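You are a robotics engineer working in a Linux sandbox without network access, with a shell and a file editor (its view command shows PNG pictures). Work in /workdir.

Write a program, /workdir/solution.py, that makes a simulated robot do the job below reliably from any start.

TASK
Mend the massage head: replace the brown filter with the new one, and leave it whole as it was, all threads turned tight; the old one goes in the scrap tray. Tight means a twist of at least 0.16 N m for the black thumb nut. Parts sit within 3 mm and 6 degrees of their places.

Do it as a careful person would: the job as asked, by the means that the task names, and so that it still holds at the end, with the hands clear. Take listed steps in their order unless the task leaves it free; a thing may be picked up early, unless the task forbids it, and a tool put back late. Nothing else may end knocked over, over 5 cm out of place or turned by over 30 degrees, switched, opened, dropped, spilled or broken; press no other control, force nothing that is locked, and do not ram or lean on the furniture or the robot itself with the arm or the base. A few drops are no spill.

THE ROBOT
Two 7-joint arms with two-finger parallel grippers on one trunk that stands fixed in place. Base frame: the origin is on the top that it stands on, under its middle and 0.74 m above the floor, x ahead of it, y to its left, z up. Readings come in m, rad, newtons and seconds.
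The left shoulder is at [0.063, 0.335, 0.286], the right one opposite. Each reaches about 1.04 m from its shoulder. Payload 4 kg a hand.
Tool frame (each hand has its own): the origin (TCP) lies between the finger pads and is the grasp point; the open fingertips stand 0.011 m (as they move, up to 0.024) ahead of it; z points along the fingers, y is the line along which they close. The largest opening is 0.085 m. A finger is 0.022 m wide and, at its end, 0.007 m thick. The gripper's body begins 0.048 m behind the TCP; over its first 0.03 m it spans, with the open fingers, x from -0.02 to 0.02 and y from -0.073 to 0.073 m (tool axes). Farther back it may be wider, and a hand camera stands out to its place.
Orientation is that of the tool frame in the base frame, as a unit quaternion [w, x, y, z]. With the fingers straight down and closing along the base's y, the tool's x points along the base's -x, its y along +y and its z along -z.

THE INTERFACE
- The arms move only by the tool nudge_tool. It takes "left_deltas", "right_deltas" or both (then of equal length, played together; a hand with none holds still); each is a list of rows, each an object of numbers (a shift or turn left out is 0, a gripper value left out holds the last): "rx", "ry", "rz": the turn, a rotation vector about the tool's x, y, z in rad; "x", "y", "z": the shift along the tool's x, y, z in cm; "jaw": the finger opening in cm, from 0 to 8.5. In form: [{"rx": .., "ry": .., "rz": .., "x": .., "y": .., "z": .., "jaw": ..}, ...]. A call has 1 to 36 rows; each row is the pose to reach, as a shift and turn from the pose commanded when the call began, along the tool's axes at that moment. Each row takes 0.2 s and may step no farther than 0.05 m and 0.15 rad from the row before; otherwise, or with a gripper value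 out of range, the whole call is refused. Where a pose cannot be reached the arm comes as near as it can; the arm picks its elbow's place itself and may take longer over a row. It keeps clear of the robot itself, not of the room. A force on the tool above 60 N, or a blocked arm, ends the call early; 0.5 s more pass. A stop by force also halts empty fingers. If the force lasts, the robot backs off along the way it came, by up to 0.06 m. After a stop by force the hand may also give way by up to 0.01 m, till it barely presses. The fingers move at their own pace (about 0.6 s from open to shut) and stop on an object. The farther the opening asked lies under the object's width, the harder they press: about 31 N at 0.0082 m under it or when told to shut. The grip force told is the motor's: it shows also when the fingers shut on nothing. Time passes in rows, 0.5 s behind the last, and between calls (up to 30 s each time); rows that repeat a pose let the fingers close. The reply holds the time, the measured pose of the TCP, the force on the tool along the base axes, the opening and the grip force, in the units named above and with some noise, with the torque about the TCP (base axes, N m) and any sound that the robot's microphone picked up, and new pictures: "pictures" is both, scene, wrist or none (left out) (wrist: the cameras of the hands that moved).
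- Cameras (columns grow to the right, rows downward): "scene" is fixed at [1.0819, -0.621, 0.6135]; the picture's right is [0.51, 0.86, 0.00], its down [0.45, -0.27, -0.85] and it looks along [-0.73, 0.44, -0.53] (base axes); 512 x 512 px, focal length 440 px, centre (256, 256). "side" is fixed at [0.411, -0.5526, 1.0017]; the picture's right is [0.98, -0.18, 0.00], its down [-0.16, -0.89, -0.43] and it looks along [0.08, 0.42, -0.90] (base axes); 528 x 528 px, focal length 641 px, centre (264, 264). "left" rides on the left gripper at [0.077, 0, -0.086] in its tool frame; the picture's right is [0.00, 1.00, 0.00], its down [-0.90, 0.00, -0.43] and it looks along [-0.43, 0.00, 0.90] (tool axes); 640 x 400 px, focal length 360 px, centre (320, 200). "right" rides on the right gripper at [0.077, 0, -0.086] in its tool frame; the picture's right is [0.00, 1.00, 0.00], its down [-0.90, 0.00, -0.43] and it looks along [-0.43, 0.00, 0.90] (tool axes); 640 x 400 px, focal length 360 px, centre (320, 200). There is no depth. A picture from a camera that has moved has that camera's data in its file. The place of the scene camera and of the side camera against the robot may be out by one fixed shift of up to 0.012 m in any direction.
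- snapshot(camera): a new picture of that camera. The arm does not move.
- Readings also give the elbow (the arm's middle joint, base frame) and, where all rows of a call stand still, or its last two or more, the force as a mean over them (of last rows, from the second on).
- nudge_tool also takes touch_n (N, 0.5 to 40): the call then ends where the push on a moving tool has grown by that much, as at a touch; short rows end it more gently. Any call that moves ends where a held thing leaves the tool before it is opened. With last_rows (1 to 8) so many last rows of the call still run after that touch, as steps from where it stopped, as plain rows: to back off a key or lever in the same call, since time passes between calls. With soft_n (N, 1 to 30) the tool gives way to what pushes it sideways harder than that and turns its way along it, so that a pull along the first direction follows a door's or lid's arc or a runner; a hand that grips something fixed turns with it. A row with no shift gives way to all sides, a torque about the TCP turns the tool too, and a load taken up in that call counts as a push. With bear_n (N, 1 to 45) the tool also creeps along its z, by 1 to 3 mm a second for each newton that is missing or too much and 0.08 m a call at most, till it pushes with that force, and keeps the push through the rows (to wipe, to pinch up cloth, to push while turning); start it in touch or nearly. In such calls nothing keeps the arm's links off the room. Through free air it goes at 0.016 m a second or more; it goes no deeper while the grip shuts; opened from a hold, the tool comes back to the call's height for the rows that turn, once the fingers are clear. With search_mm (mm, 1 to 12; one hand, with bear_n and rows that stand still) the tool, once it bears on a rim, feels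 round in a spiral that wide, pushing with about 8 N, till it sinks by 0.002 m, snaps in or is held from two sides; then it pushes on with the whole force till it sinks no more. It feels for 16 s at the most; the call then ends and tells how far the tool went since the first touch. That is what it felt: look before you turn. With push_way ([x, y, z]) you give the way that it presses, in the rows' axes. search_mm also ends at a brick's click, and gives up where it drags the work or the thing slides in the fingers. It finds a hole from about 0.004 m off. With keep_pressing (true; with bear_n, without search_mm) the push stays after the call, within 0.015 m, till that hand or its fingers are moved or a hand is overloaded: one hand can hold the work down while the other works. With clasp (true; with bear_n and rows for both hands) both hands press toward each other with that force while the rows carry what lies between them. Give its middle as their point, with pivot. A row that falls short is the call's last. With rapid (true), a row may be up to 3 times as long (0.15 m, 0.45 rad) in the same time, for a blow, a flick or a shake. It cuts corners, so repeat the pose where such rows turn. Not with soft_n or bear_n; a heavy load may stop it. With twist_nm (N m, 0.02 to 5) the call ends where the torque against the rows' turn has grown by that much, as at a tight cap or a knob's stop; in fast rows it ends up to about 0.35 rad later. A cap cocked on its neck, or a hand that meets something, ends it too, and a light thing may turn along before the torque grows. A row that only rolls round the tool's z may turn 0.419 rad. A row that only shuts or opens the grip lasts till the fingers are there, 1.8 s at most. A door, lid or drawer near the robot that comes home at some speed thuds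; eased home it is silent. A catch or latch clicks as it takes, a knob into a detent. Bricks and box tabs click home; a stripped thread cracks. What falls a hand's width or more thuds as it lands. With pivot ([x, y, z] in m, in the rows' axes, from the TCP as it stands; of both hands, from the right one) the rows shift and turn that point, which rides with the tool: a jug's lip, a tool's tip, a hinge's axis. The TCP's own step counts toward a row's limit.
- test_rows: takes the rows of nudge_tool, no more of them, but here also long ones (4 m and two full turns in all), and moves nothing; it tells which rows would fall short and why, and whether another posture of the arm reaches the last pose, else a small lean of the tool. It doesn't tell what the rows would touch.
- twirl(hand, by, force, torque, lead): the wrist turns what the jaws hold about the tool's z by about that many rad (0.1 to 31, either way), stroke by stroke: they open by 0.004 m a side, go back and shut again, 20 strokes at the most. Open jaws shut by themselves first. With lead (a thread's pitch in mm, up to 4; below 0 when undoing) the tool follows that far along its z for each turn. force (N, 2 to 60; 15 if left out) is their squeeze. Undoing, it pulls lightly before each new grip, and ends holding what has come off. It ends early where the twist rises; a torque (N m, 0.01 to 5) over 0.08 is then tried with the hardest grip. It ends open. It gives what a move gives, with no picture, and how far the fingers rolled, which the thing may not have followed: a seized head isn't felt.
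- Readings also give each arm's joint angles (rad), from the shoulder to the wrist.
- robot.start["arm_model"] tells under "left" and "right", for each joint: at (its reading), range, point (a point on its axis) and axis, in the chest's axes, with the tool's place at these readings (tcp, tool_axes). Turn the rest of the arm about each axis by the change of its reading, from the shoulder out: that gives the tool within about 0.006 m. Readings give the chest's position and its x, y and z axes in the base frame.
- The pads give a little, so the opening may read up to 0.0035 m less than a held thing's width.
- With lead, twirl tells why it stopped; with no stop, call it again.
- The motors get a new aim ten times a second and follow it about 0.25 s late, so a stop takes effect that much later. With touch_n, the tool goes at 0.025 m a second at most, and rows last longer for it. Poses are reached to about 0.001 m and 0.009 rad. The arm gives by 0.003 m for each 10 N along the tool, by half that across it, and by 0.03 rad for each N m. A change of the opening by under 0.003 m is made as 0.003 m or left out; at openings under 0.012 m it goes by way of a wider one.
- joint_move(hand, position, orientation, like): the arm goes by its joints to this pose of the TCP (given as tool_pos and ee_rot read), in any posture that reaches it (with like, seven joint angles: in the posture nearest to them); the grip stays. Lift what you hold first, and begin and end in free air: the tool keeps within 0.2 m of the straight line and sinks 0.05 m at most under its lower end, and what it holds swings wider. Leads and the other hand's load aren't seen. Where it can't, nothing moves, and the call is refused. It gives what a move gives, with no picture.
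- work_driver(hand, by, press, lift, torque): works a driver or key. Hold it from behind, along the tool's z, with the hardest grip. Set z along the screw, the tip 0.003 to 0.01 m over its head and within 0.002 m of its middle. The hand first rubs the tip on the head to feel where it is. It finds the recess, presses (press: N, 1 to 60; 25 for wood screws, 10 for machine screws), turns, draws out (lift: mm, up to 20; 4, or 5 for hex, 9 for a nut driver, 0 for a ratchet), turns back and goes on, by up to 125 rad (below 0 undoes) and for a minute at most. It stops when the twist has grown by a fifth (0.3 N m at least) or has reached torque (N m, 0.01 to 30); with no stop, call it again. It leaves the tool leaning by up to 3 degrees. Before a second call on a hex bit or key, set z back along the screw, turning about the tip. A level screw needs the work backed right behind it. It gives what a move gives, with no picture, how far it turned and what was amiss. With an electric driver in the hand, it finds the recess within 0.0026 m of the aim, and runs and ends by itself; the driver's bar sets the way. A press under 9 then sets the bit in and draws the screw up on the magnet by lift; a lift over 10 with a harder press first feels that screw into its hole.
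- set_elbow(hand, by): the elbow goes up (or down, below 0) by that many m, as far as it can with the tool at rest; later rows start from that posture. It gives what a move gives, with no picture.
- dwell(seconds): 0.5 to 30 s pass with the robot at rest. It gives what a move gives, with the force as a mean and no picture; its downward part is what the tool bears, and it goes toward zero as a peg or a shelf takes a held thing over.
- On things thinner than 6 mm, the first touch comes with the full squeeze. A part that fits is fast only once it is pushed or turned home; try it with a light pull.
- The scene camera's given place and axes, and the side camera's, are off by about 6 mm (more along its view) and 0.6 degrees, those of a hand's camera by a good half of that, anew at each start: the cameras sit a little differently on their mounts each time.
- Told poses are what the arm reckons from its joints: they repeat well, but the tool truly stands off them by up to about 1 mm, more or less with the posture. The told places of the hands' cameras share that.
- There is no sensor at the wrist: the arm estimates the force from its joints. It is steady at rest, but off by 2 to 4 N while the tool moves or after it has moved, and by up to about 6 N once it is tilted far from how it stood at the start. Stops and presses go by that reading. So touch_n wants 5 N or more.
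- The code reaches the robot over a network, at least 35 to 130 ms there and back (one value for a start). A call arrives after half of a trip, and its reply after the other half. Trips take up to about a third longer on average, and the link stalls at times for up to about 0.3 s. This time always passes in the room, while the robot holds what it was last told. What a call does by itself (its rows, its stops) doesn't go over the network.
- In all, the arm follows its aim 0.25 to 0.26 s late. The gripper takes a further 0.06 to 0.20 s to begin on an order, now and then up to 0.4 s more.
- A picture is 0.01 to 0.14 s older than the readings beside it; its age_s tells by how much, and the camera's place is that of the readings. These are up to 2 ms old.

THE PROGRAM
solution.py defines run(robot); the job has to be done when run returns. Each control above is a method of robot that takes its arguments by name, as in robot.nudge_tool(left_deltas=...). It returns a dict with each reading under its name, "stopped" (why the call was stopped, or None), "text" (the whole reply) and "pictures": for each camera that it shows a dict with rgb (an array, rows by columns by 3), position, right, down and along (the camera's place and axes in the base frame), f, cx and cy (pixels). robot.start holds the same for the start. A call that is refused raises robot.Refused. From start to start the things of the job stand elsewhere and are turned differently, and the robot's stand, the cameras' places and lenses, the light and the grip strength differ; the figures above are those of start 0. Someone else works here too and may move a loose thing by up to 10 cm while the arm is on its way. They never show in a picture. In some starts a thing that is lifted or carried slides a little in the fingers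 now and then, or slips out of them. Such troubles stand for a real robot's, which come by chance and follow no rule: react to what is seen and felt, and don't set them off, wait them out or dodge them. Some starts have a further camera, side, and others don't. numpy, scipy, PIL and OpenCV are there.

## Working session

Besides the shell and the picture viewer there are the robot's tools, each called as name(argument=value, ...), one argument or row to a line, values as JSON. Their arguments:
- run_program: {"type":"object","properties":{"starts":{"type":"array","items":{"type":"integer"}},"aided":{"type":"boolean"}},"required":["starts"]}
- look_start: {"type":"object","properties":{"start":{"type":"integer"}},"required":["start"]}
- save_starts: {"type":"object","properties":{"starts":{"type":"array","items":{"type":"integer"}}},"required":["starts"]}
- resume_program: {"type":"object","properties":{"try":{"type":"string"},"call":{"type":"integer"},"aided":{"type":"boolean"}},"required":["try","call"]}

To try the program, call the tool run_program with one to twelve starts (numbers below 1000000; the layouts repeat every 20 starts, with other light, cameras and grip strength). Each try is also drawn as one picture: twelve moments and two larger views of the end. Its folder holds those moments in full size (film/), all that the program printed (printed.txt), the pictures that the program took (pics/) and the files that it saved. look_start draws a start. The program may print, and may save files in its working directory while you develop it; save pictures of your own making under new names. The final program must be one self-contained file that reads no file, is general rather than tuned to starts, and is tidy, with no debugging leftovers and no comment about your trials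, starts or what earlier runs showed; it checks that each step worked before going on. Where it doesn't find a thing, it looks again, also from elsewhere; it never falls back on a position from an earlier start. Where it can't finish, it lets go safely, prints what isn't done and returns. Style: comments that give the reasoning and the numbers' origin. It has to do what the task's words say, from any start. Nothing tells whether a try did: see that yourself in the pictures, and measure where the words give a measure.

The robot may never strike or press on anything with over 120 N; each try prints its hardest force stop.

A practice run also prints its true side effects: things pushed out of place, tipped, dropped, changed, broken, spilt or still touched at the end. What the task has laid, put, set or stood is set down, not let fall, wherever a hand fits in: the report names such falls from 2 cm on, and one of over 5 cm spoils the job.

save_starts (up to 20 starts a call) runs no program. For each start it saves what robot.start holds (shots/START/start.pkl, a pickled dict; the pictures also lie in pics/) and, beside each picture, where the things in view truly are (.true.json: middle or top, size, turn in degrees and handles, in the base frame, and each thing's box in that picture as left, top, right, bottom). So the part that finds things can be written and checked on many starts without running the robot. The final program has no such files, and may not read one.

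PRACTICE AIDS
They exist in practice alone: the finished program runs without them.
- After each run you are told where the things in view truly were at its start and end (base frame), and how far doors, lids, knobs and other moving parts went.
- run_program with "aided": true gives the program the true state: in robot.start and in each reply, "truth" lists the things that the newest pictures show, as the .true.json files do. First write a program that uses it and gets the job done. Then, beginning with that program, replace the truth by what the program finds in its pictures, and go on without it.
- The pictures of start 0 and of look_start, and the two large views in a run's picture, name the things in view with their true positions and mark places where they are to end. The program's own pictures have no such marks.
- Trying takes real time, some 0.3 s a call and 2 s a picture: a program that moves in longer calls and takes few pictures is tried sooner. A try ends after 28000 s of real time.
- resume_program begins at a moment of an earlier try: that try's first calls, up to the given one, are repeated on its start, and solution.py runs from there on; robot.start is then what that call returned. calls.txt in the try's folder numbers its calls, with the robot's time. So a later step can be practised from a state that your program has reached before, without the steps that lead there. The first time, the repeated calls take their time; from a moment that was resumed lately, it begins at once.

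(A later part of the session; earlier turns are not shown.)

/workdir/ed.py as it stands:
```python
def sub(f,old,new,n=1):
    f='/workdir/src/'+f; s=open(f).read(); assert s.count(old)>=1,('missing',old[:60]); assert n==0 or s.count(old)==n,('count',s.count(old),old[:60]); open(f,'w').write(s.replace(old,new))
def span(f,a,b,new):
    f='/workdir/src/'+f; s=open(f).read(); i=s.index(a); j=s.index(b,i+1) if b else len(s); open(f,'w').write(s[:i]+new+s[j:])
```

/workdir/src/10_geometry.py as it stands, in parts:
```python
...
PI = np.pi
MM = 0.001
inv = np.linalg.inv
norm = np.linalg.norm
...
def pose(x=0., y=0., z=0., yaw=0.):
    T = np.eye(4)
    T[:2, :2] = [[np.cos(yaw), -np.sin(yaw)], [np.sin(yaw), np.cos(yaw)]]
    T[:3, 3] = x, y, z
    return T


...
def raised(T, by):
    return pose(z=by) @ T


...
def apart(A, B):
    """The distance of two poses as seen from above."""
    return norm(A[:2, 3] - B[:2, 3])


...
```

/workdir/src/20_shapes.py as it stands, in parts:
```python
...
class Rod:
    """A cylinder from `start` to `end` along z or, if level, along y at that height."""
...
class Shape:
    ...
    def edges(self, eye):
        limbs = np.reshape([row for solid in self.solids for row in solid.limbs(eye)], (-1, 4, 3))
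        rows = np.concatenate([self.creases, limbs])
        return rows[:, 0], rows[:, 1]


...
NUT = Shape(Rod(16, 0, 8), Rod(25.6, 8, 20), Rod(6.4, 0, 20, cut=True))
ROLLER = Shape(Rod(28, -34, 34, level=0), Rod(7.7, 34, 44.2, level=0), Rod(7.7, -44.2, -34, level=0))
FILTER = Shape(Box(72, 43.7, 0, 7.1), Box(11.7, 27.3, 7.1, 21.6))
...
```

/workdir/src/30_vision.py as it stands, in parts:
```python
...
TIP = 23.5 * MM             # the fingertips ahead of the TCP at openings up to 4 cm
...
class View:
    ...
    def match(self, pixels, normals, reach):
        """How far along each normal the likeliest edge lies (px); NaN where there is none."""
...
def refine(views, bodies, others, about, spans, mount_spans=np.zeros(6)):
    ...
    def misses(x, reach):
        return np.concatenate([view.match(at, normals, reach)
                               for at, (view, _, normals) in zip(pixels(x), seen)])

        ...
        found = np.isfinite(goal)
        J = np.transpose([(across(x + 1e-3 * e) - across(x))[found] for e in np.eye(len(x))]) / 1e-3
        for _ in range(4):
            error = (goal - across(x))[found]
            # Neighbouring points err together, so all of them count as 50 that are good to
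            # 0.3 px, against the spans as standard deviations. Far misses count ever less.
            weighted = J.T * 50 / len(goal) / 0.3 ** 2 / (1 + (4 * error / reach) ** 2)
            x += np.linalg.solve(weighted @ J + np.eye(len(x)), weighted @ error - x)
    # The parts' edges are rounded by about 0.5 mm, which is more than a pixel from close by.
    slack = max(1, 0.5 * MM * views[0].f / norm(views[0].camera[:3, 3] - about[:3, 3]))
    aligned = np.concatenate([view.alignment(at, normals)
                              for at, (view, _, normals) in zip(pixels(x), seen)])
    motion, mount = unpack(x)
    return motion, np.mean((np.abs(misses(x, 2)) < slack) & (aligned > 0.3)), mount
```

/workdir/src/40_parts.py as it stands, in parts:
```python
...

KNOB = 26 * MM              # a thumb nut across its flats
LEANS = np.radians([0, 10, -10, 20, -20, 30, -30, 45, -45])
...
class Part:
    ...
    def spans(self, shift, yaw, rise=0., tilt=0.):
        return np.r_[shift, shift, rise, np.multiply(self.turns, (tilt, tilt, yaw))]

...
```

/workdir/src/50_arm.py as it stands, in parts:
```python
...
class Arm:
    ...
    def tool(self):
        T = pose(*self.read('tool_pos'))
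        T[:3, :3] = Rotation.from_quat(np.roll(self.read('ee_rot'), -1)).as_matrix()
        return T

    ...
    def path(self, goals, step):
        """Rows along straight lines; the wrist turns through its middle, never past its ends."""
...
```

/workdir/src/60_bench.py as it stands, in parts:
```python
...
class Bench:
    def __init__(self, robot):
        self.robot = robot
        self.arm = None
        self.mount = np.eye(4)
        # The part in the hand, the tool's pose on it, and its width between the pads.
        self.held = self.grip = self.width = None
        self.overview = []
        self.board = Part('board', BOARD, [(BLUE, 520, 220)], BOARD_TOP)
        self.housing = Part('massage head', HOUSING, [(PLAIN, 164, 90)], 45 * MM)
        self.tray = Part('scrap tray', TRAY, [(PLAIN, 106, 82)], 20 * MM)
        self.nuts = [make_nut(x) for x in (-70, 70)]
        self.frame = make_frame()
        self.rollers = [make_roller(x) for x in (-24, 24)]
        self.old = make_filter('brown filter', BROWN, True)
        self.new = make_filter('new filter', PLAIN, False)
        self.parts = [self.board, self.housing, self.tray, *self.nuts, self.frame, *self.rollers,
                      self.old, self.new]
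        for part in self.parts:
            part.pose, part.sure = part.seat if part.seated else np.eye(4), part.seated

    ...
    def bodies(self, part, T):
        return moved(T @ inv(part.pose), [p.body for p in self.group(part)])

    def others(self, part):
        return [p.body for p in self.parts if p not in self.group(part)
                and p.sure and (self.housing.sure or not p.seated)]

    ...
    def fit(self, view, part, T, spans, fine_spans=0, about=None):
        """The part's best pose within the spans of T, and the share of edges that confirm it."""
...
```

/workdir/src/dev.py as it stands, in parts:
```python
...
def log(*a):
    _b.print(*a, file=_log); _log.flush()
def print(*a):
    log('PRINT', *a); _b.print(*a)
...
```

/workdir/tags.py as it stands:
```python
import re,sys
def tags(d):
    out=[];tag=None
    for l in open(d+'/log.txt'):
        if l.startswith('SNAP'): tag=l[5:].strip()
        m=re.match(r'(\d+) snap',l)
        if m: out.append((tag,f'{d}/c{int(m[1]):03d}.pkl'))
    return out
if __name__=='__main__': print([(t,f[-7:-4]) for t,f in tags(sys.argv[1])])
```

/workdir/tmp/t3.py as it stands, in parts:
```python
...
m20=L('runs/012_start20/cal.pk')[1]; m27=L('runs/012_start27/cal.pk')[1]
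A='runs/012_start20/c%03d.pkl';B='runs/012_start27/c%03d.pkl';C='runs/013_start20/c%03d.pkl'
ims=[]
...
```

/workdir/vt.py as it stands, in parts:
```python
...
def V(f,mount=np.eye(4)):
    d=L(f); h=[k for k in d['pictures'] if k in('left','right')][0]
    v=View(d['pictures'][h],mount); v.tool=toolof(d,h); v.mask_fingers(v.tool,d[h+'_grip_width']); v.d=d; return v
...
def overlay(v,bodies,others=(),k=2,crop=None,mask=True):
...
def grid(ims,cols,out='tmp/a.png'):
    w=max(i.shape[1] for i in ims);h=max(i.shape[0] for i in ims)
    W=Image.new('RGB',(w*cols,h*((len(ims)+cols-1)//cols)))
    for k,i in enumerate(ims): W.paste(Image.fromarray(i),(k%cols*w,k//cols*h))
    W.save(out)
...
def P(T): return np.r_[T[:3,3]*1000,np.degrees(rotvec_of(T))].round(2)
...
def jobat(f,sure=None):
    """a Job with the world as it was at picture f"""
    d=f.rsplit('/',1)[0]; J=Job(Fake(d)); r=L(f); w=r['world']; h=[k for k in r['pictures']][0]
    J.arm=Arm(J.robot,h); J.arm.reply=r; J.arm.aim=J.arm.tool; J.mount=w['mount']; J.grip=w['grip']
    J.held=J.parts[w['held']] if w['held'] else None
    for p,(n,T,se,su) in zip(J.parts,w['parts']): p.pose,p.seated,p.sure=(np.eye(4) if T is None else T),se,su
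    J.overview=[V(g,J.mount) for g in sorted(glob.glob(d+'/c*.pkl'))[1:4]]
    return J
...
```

```bash
cd /workdir && cat >> vt.py <<'EOF'
def fits(run,name):
    """(picture file, share) of each logged fit of that part"""
    import re
    out=[];f=None
    for l in open(f'runs/{run}/log.txt'):
        m=re.match(r'(\d+) snap',l)
        if m: f=f'runs/{run}/c{int(m[1]):03d}.pkl'
        m=re.match(r'\s+FIT '+name+r' \[.*?\] ([\d.]+) moved',l)
        if m: out.append((f,float(m[1])))
    return out
EOF
cat > tmp/t.py <<'EOF'
from vt import *
c=[x for r in ('016_start45','016_start40') for x in fits(r,'massage head') if int(x[0][-7:-4])>19]
c.sort(key=lambda x:x[1]); print(c[:8]); ims=[]
for f,s in (c[0],c[1],c[3],c[7]):
    J=jobat(f); v=V(f,J.mount)
    if J.held: J.held.pose=v.tool@inv(J.grip)
    T,s=J.fit(v,J.housing,J.housing.pose,J.housing.spans(.008,.06))
    ims.append(overlay(v,J.bodies(J.housing,T),J.others(J.housing),crop=(raised(T,.05),170),mask=False))
grid(ims,2)
EOF
./py tmp/t.py
```

```text
[('runs/016_start45/c321.pkl', 0.56), ('runs/016_start45/c268.pkl', 0.59), ('runs/016_start45/c328.pkl', 0.59), ('runs/016_start45/c261.pkl', 0.62), ('runs/016_start40/c086.pkl', 0.62), ('runs/016_start45/c311.pkl', 0.63), ('runs/016_start45/c359.pkl', 0.63), ('runs/016_start45/c053.pkl', 0.65)]
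```

View /workdir/tmp/a.png

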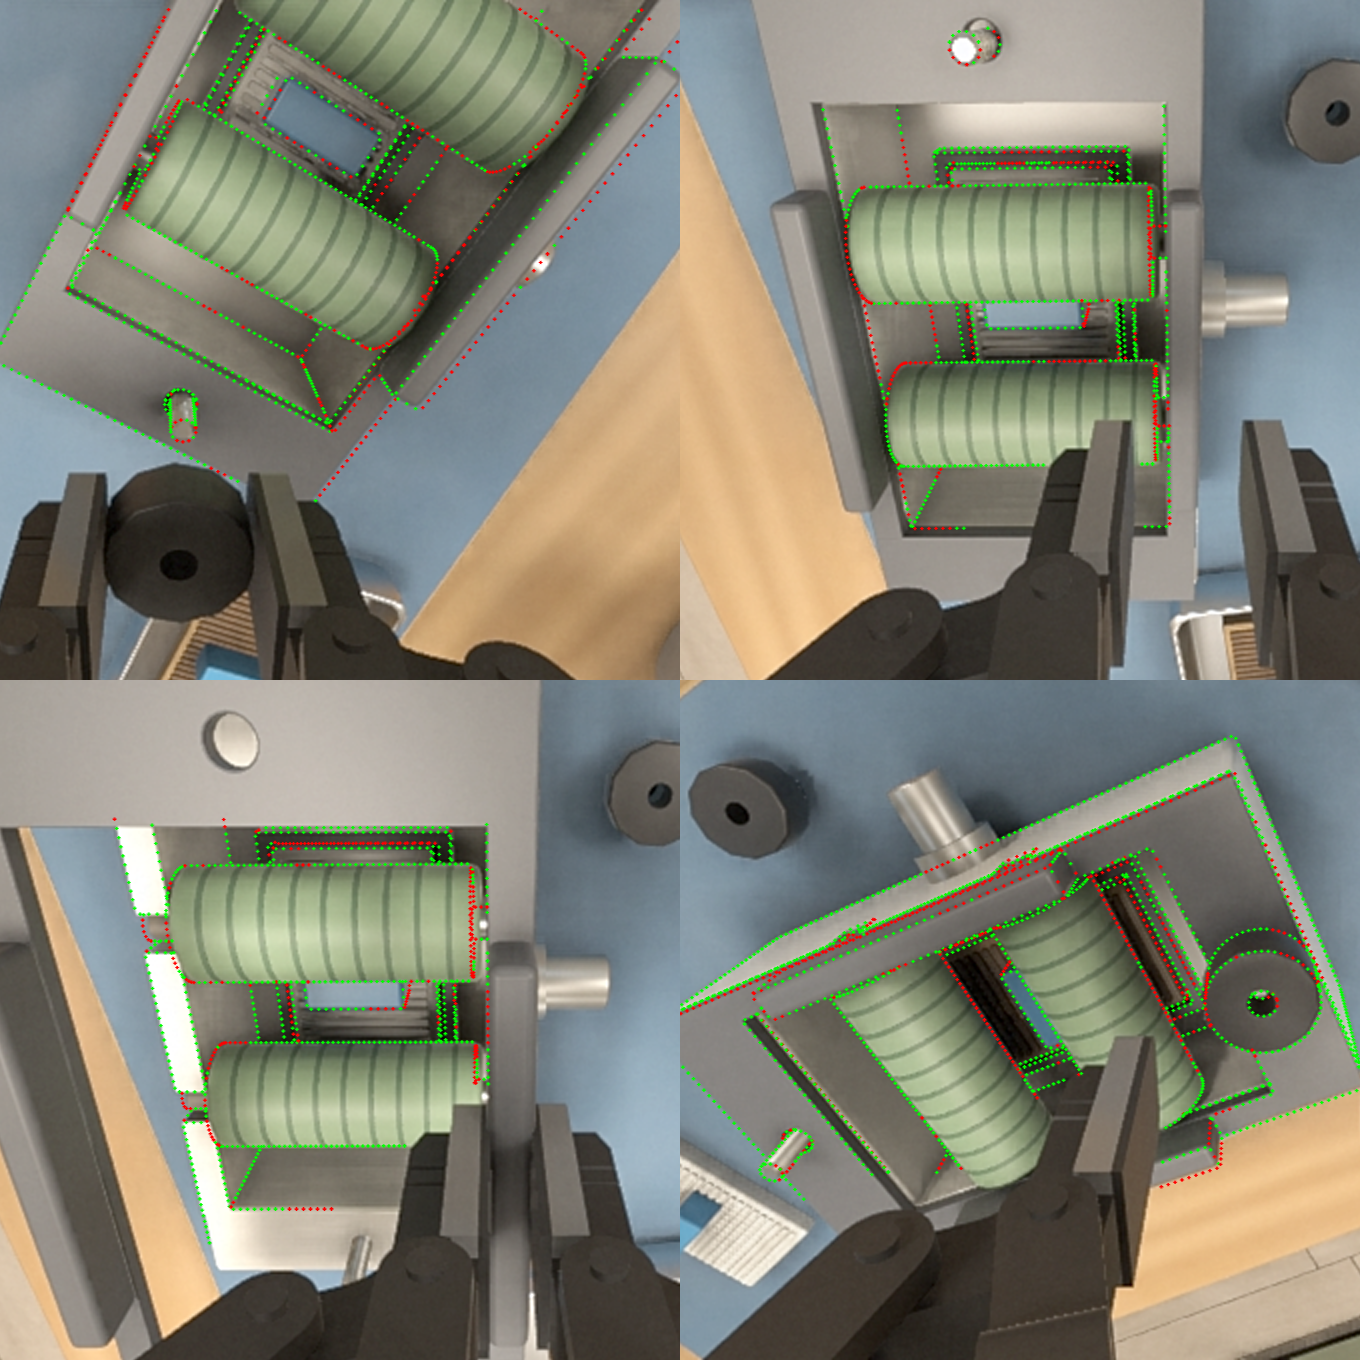

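```bash
cd /workdir && cat > tmp/e.py <<'EOF'
from ed import *
sub('30_vision.py','''    slack = max(1, 0.5 * MM * views[0].f / norm(views[0].camera[:3, 3] - about[:3, 3]))
''','''    slack = max(1, SL * MM * views[0].f / norm(views[0].camera[:3, 3] - about[:3, 3]))
''')
sub('30_vision.py','misses(x, 2)) < slack','misses(x, 3)) < slack')
sub('20_shapes.py','Rod(28, -34, 34, level=0), Rod(7.7, 34, 44.2, level=0), Rod(7.7, -44.2, -34, level=0))','Rod(27.8, -33.5, 33.5, level=0),\n               Rod(7.7, 33.5, 44.2, level=0), Rod(7.7, -44.2, -33.5, level=0))')
EOF
./py tmp/e.py; cat > tmp/t.py <<'EOF'
import vt
from vt import *
rng=np.random.default_rng(0); res={}
r=sys.argv[1]
for name in ('massage head','roller','frame','thumb nut','scrap tray','new filter'):
    for f in sorted({f for f,s in fits(r,name) if 19<int(f[-7:-4]) and (r[-1]=='5' or int(f[-7:-4])<206)}):
        J=jobat(f); v=V(f,J.mount)
        if J.held: J.held.pose=v.tool@inv(J.grip)
        c=[p for p in J.parts if p.name==name and p is not J.held and (not p.seated)]
        if not c: continue
        p=min(c,key=lambda p:apart(p.pose,v.tool))
        if apart(p.pose,v.tool)>(.1 if name=='massage head' else .05): continue
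        a=rng.choice([0,PI/2,PI,-PI/2,rng.uniform(0,7)]); d=rng.uniform(.02,.05)
        F=p.pose@pose(d*np.cos(a),d*np.sin(a))
        row=[]
        for sl in (.5,1.,1.3):
            vt.SL=sl; row+=[J.fit(v,p,p.pose,p.spans(.008,.06))[1],J.fit(v,p,F,p.spans(.008,.06))[1]]
        res.setdefault(name,[]).append(row)
for n,a in res.items():
    a=np.array(a); print(n,len(a),'true min',a[:,::2].min(0).round(2),'med',np.median(a[:,::2],0).round(2),'false max',a[:,1::2].max(0).round(2),'med',np.median(a[:,1::2],0).round(2))
EOF
(./py tmp/t.py 016_start45 > tmp/da.txt & ./py tmp/t.py 016_start40 > tmp/db.txt; wait); cat tmp/da.txt tmp/db.txt
```

```text
massage head 22 true min [0.54 0.65 0.69] med [0.69 0.81 0.84] false max [0.38 0.5  0.52] med [0.24 0.28 0.29]
roller 12 true min [0.5  0.62 0.64] med [0.59 0.66 0.7 ] false max [0.49 0.55 0.61] med [0.29 0.31 0.31]
frame 3 true min [0.77 0.87 0.92] med [0.79 0.89 0.92] false max [0.31 0.36 0.37] med [0.11 0.14 0.14]
thumb nut 6 true min [0.84 0.88 0.89] med [0.88 0.94 0.96] false max [0.11 0.12 0.12] med [0.08 0.08 0.08]
scrap tray 2 true min [0.81 0.9  0.91] med [0.84 0.92 0.92] false max [0.41 0.43 0.45] med [0.32 0.37 0.39]
new filter 4 true min [0.84 0.86 0.86] med [0.89 0.92 0.92] false max [0.61 0.64 0.67] med [0.51 0.54 0.56]
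massage head 10 true min [0.58 0.71 0.78] med [0.79 0.84 0.86] false max [0.43 0.51 0.54] med [0.29 0.32 0.34]
roller 4 true min [0.49 0.59 0.6 ] med [0.57 0.7  0.72] false max [0.43 0.48 0.48] med [0.32 0.36 0.37]
frame 1 true min [0.73 0.9  0.94] med [0.73 0.9  0.94] false max [0.21 0.27 0.31] med [0.21 0.27 0.31]
thumb nut 2 true min [0.91 0.97 0.97] med [0.91 0.98 0.99] false max [0.15 0.16 0.18] med [0.13 0.15 0.16]
scrap tray 2 true min [0.82 0.9  0.9 ] med [0.86 0.92 0.93] false max [0.62 0.63 0.64] med [0.43 0.49 0.52]
new filter 5 true min [0.86 0.9  0.91] med [0.95 0.96 0.96] false max [0.65 0.69 0.7 ] med [0.23 0.27 0.3 ]
```

```bash
cd /workdir && sed -i 's/SL \* MM/MM/' src/30_vision.py && cat > tmp/t.py <<'EOF'
from vt import *
ims=[]
for f in ['016_start45/c114','016_start45/c128','016_start45/c219','016_start40/c205','016_start40/c113','016_start45/c176']:
    f='runs/'+f+'.pkl'
    import os
    while not os.path.exists(f): f=f[:-7]+'%03d.pkl'%(int(f[-7:-4])+1)
    J=jobat(f); v=V(f,J.mount)
    if J.held: J.held.pose=v.tool@inv(J.grip)
    p=min(J.rollers,key=lambda p:apart(p.pose,v.tool))
    T,s=J.fit(v,p,p.pose,p.spans(.008,.06)); print(s)
    ims.append(overlay(v,J.bodies(p,T),J.others(p),k=3,crop=(T@pose(y=0.0),80),mask=False))
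grid(ims,3)
EOF
./py tmp/t.py
```

```text
0.6621004566210046
0.6834862385321101
0.6403940886699507
0.594059405940594
0.7077625570776256
0.6882352941176471
```

View /workdir/tmp/a.png

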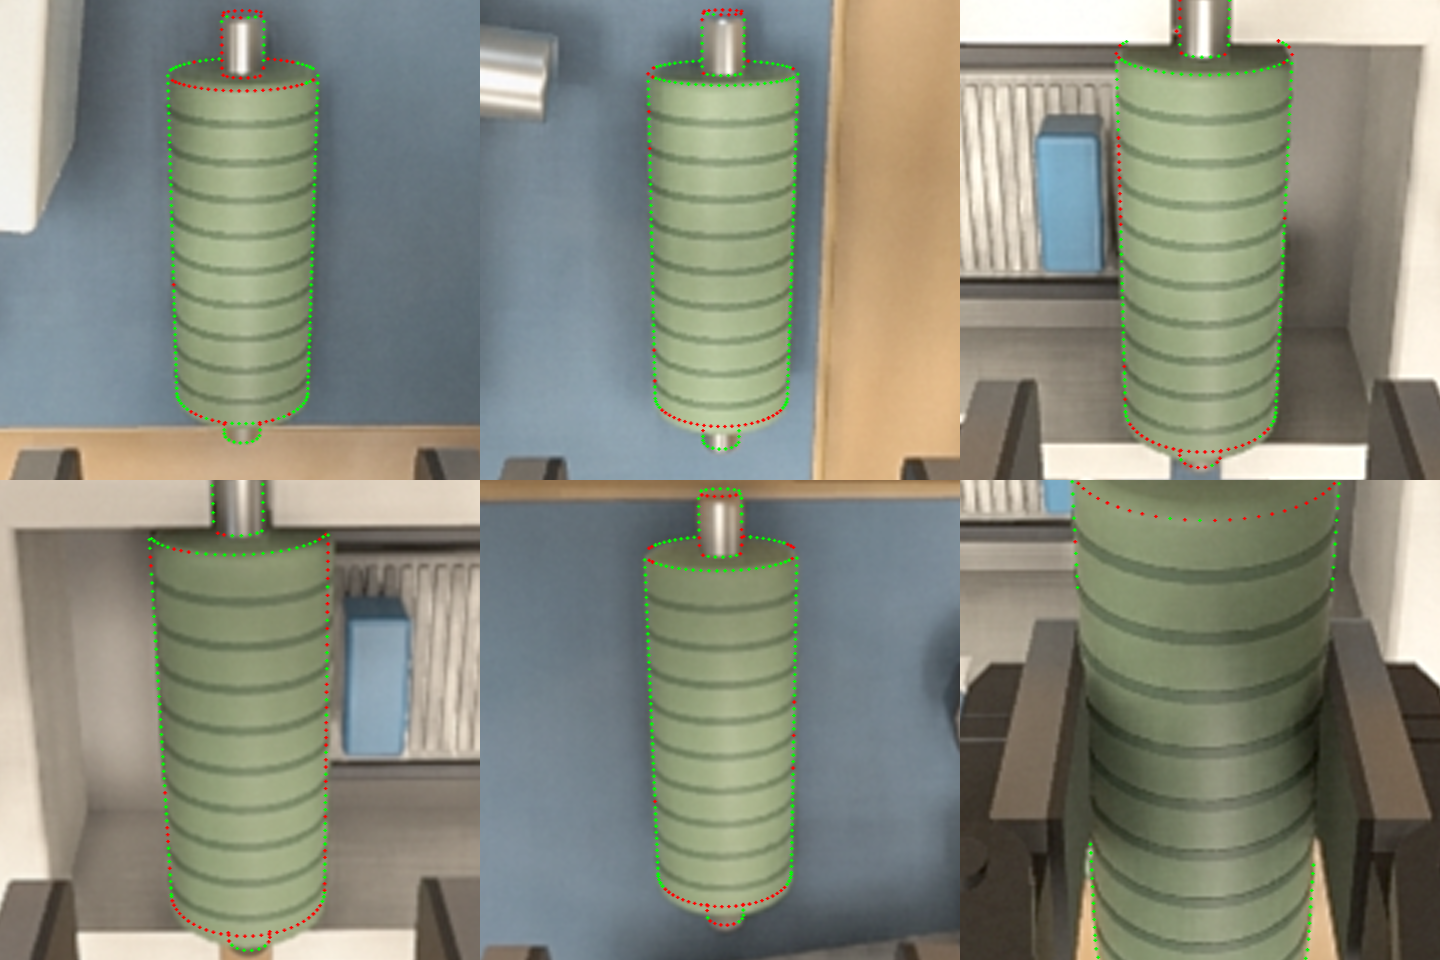

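```bash
cd /workdir && cat > tmp/e.py <<'EOF'
from ed import *
sub('20_shapes.py','Rod(27.8, -33.5, 33.5, level=0),\n               Rod(7.7, 33.5, 44.2, level=0), Rod(7.7, -44.2, -33.5, level=0))','Rod(28, -34, 34, level=0),\n               Rod(7.7, 34, 44.2, level=0), Rod(7.7, -44.2, -34, level=0))')
sub('30_vision.py',"    # The parts' edges are rounded by about 0.5 mm, which is more than a pixel from close by.\n","    # Edges are rounded and parts have play, by up to 1 mm: more than a pixel from close by.\n")
EOF
./py tmp/e.py; cat > tmp/t.py <<'EOF'
from vt import *
for r in ('016_start45','016_start40'):
  for f in sorted(glob.glob(f'runs/{r}/c*.pkl'))[9:]:
    if r[-1]=='0' and int(f[-7:-4])>205: continue
    J=jobat(f); v=V(f,J.mount)
    if J.held:
        part=J.held; part.pose=v.tool@inv(J.grip); pads=v.tool@pose(z=TIP-6*MM)
        play = (0, 0.5 * MM, 0, 0, 0, 0.005 * part.turns[2])
        T,s=J.fit(v, part, part.pose, (MM, 0, 0, 0, 0, 0), play, pads)
        o,b=J.fit(v, part, part.pose, (0.012, 0, 0.012, 0, 0.3, 0), play, pads)
        print('held',part.name,round(s,2),round(b,2),P(inv(v.tool)@o@inv(T)@v.tool@pose(z=.017))[[0,2,4]]-[0,17,0])
    else:
        p=min(J.rollers,key=lambda p:apart(p.pose,v.tool))
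        if apart(p.pose,v.tool)<.01 and not p.seated: print(round(J.fit(v,p,p.pose,p.spans(.008,.06))[1],2),end=' ')
EOF
./py tmp/t.py
```

```text
held thumb nut 1.0 0.98 [-1.19  1.69 -0.17]
held thumb nut 0.82 0.89 [-0.5   0.81  1.55]
held frame 0.97 0.97 [-0.07  0.48  0.11]
held roller 0.8 0.8 [-0.86  1.11 -0.49]
0.76 held roller 0.8 0.87 [-0.82  1.92 -2.26]
0.83 held brown filter 0.89 0.93 [-1.26  2.56  2.62]
held new filter 0.86 0.86 [ 0.12  0.12 -1.37]
0.73 held roller 0.7 0.78 [-1.48  3.09 -2.82]
held roller 0.81 0.8 [ 0.81 -1.7   2.17]
0.74 0.76 held roller 0.68 0.78 [-1.39  2.66 -3.03]
held roller 0.82 0.83 [ 0.14 -0.21  0.04]
0.74 0.77 held roller 0.71 0.72 [-1.17  2.56 -2.87]
0.73 0.82 held roller 0.68 0.75 [-1.35  2.37 -2.85]
held roller 0.91 0.92 [ 0.14 -0.17  0.19]
0.81 0.81 held roller 0.71 0.76 [-1.82  3.05 -3.22]
0.77 held frame 0.94 0.94 [-0.06  0.12  0.15]
held thumb nut 1.0 0.99 [-0.4   0.55 -0.12]
held thumb nut 0.85 0.89 [-0.72  1.13  1.63]
held thumb nut 0.94 0.98 [-1.39  1.67 -1.3 ]
held thumb nut 0.94 0.98 [-2.21  2.81 -1.57]
held frame 0.93 0.84 [ 0.05 -0.85 -0.59]
held roller 0.73 0.8 [-1.2   2.33 -2.59]
0.82 held roller 0.75 0.81 [-1.72  2.57 -2.45]
0.81 held brown filter 0.85 0.82 [-3.64  6.08 19.69]
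held new filter 0.89 0.89 [-0.12  0.03  1.85]
held new filter 0.94 0.94 [-0.27  0.23  1.67]
held new filter 0.83 0.86 [-0.46  0.25  2.92]
held new filter 0.83 0.89 [ 0.15  0.15 -1.63]
held new filter 0.82 0.84 [ 0.37  0.07 -3.21]
0.81 held roller 0.63 0.74 [-1.46  2.98 -3.41]
0.68 
```

```bash
cd /workdir && grep -v "snap" runs/016_start40/log.txt | sed -n '/>> seat new/,/>> seat roller/p' | grep -v "T [mgbs]" | sed -E 's/ F \[.*J \[[^]]*\]//; s/ +/ /g; s/\[ /[/g; s/ \]/]/g; s/\. / /g; s/ cpu.*//' | cut -c1-110 | head -70
```

```text
>> seat new filter
>> take new filter
144 384.4 nudge 12 p [0.2696, -0.2383, 0.2146]
>> detect new filter
 FIT new filter [218.5 -152.5 9.1 22.9 0.] 0.97 moved [0.3 1.2 1.1 2.9 0.]
<< detect True [218.5 -152.5 8 22.9 0.]
>> examine new filter
146 386.6 nudge 6 p [0.2183, -0.1474, 0.1357]
148 390.2 nudge 14 p [0.2215, -0.1503, 0.1359]
 FIT new filter [218.5 -152.4 8 23 0.] 0.91 moved [0 0.1 0 0.1 0.]
 FIT new filter [218.7 -152.3 8 22.9 0.] 0.87 moved [0.2 0.1 0 -0 0.]
<< examine True [218.6 -152.3 8 23 0.]
150 395.8 nudge 18 p [0.2116, -0.132, 0.1356]
 FIT new filter [219.3 -152 8 22.9 0.] 0.95 moved [0.8 0 0 -0.1 0.]
152 397.2 nudge 3 p [0.2118, -0.1321, 0.1357]
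153 398.2 nudge 2 p [0.2161, -0.1414, 0.0744]
154 400.4 nudge 8 6 p [0.2176, -0.1465, 0.0449]
155 401.6 nudge 1 p [0.2177, -0.1465, 0.045]
 T new filter (0.22, -0.152, 0.019) 23.0 0
156 403.1 nudge 5 p [0.218, -0.1466, 0.0654]
 T new filter (0.22, -0.152, 0.04) 23.0 0
157 404.3 nudge 3 p [0.2132, -0.1351, 0.1364]
 T new filter (0.215, -0.141, 0.11) 23.0 0
>> park new filter
158 406.8 nudge 9 p [0.4467, -0.135, 0.2641]
 T new filter (0.447, -0.136, 0.238) -3.0 10
160 408.9 nudge 7 p [0.6336, -0.1376, 0.2633]
 T new filter (0.634, -0.139, 0.237) -9.0 10
162 412.1 nudge 12 p [0.249, -0.1331, 0.2647]
 T new filter (0.25, -0.134, 0.238) 11.0 10
>> reserve new filter
<< spot [518 -167.1 8 -0.7 0.]
>> take new filter
>> carry
164 414.9 nudge 10 p [0.5191, -0.1446, 0.1345]
 T new filter (0.519, -0.151, 0.108) 0.0 0
 FIT new filter [518.9 -150.6 97.6 -0.6 0.2] 0.82 moved [-0.1 -0.3 0 -0 0.]
 FIT new filter [518.8 -151 97.5 -0.7 1.9] 0.88 moved [-0.1 -0.7 -0 -0.2 1.6]
<< slid False
>> lower
166 416.8 nudge 3 p [0.5188, -0.1448, 0.1348]
 T new filter (0.519, -0.151, 0.109) 0.0 0
167 417.8 nudge 2 p [0.5183, -0.1559, 0.075]
 T new filter (0.519, -0.162, 0.049) 0.0 0
168 420.3 nudge 10 6 p [0.5183, -0.1601, 0.045] stopped in row 10 (right hand): the force on the tool changed 
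 T new filter (0.518, -0.166, 0.019) -1.0 0
<< lower True
169 421.5 nudge 1 p [0.5183, -0.1601, 0.0449]
170 423.3 nudge 6 p [0.5189, -0.1437, 0.1359]
 FIT new filter [518.2 -165.6 8 -0.5 0.] 0.95 moved [0.3 0.5 0 0.2 0.]
>> take new filter
172 424.9 nudge 4 p [0.5183, -0.1652, 0.135]
 FIT new filter [518.1 -165.4 8 -0.5 0.] 0.96 moved [-0.1 0.2 -0 -0.1 0.]
174 426.3 nudge 3 p [0.5183, -0.1649, 0.1352]
175 427.4 nudge 2 p [0.5181, -0.1647, 0.0719]
176 429.6 nudge 8 6 p [0.5184, -0.1645, 0.0426]
177 430.6 nudge 1 p [0.5181, -0.1648, 0.0423]
178 432.2 nudge 5 p [0.5183, -0.1647, 0.0628]
 T new filter (0.518, -0.166, 0.039) -1.0 0
179 433.4 nudge 3 p [0.518, -0.165, 0.1357]
 T new filter (0.518, -0.166, 0.112) -1.0 0
>> carry
180 435.2 nudge 6 p [0.3926, -0.2335, 0.1347]
 T new filter (0.393, -0.235, 0.111) 8.0 0
 FIT new filter [393 -234.2 100.4 8.4 0.2] 0.75 moved [0.3 -0.1 0 -0 0.]
 FIT new filter [393.1 -234.7 100.4 8.5 3.4] 0.83 moved [0.3 -0.7 -0 0 3.2]
<< slid False
>> lower
182 437.3 nudge 3 p [0.3931, -0.2336, 0.1348]
 T new filter (0.393, -0.235, 0.112) 8.0 0
```

```bash
cd /workdir && grep -n "spot\|T new\|<< detect\|T green" runs/016_start40/log.txt | head -32 | cut -c1-90; grep -B3 "T new filter (0.2[12][0-9], -0.15[0-9], 0.019" runs/016_start40/log.txt | cut -c1-150 | sed -n 5,14p
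```

```text
3:      T new filter (0.224, -0.153, 0.019) 23.0 0
4:      T green roller (0.371, -0.239, 0.055) 8.0 0
5:      T green roller (0.419, -0.233, 0.055) 8.0 0
34:<< detect True [ 391.6 -237.9    8.     8.7    0. ]
58:<< detect True [ 628.6 -160.3    8.    -0.8    0. ]
60:   FIT new filter [ 223.2 -151.9    9.3   23.4    0. ] 0.7 moved [-0.   1.8  1.3 -1.6  
61:   FIT new filter [ 261.1 -288.7  -22.    98.6    0. ] 0.81 moved [ -1.8  10.6 -30.    
62:<< detect True [ 261.1 -288.7    8.    98.6    0. ]
64:<< spot [ 580.8 -263.9    8.    -0.7    0. ]
66:<< spot [ 326.4 -136.6   22.    -0.7    0. ]
68:<< spot [ 273.9 -175.9   22.    -0.7    0. ]
70:<< spot [ 434.3 -146.     8.    -0.7    0. ]
72:<< spot [ 382.4 -133.3    8.    -0.7    0. ]
80:      T green roller (0.372, -0.239, 0.054) 8.0 9
81:      T green roller (0.419, -0.232, 0.054) 8.0 9
90:      T green roller (0.371, -0.24, 0.054) 8.0 9
91:      T green roller (0.419, -0.233, 0.054) 8.0 9
95:      T green roller (0.371, -0.239, 0.054) 8.0 9
108:      T green roller (0.418, -0.232, 0.054) 8.0 9
111:      T green roller (0.418, -0.233, 0.054) 8.0 9
156:      T green roller (0.372, -0.24, 0.054) 8.0 9
168:      T green roller (0.418, -0.233, 0.054) 9.0 9
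181:      T green roller (0.371, -0.24, 0.054) 9.0 9
182:      T green roller (0.418, -0.232, 0.054) 9.0 9
259:      T green roller (0.37, -0.24, 0.054) 9.0 10
261:      T green roller (0.37, -0.24, 0.075) 9.0 10
263:      T green roller (0.37, -0.24, 0.12) 8.0 10
266:      T green roller (0.327, -0.136, 0.119) -1.0 10
273:      T green roller (0.327, -0.137, 0.12) -1.0 10
275:      T green roller (0.326, -0.137, 0.051) -1.0 10
277:      T green roller (0.327, -0.137, 0.022) -1.0 10
280:      T green roller (0.327, -0.137, 0.022) -1.0 9
124 351.8 nudge 2 p [0.2738, -0.1761, 0.0685] F [-0.7, 1.8, -0.9] Mz 0.01 w 0.0276 39.8 J [0.31, 0.43, -0.41, 2.4, 0.49, 0.38, 0.41]
      T green roller (0.274, -0.177, 0.052) -1.0 10
125 354.4 nudge 10 6 p [0.2734, -0.1763, 0.0378] F [-1.0, 2.1, 0.4] Mz -0.14 w 0.0276 39.7 J [0.43, 0.52, -0.26, 2.44, 0.59, 0.24, 0.32] stopped in ro
      T new filter (0.219, -0.153, 0.019) 23.0 0
```

```bash
cd /workdir && cat > tmp/t.py <<'EOF'
from vt import *
J=jobat('runs/016_start40/c020.pkl'); v=J.overview[0]
T=pose(.2611,-.2887,-.022,np.radians(98.6)); print(len(v.edges([(FILTER,T)],J.others(J.new))[0]), len(v.edges([(FILTER,pose(.2232,-.1519,.0093,.408))],[])[0]))
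grid([overlay(v,[(FILTER,T),(FILTER,pose(.2232,-.1519,.0093,.408))],J.others(J.new))],1)
EOF
./py tmp/t.py
```

```text
56 255
```

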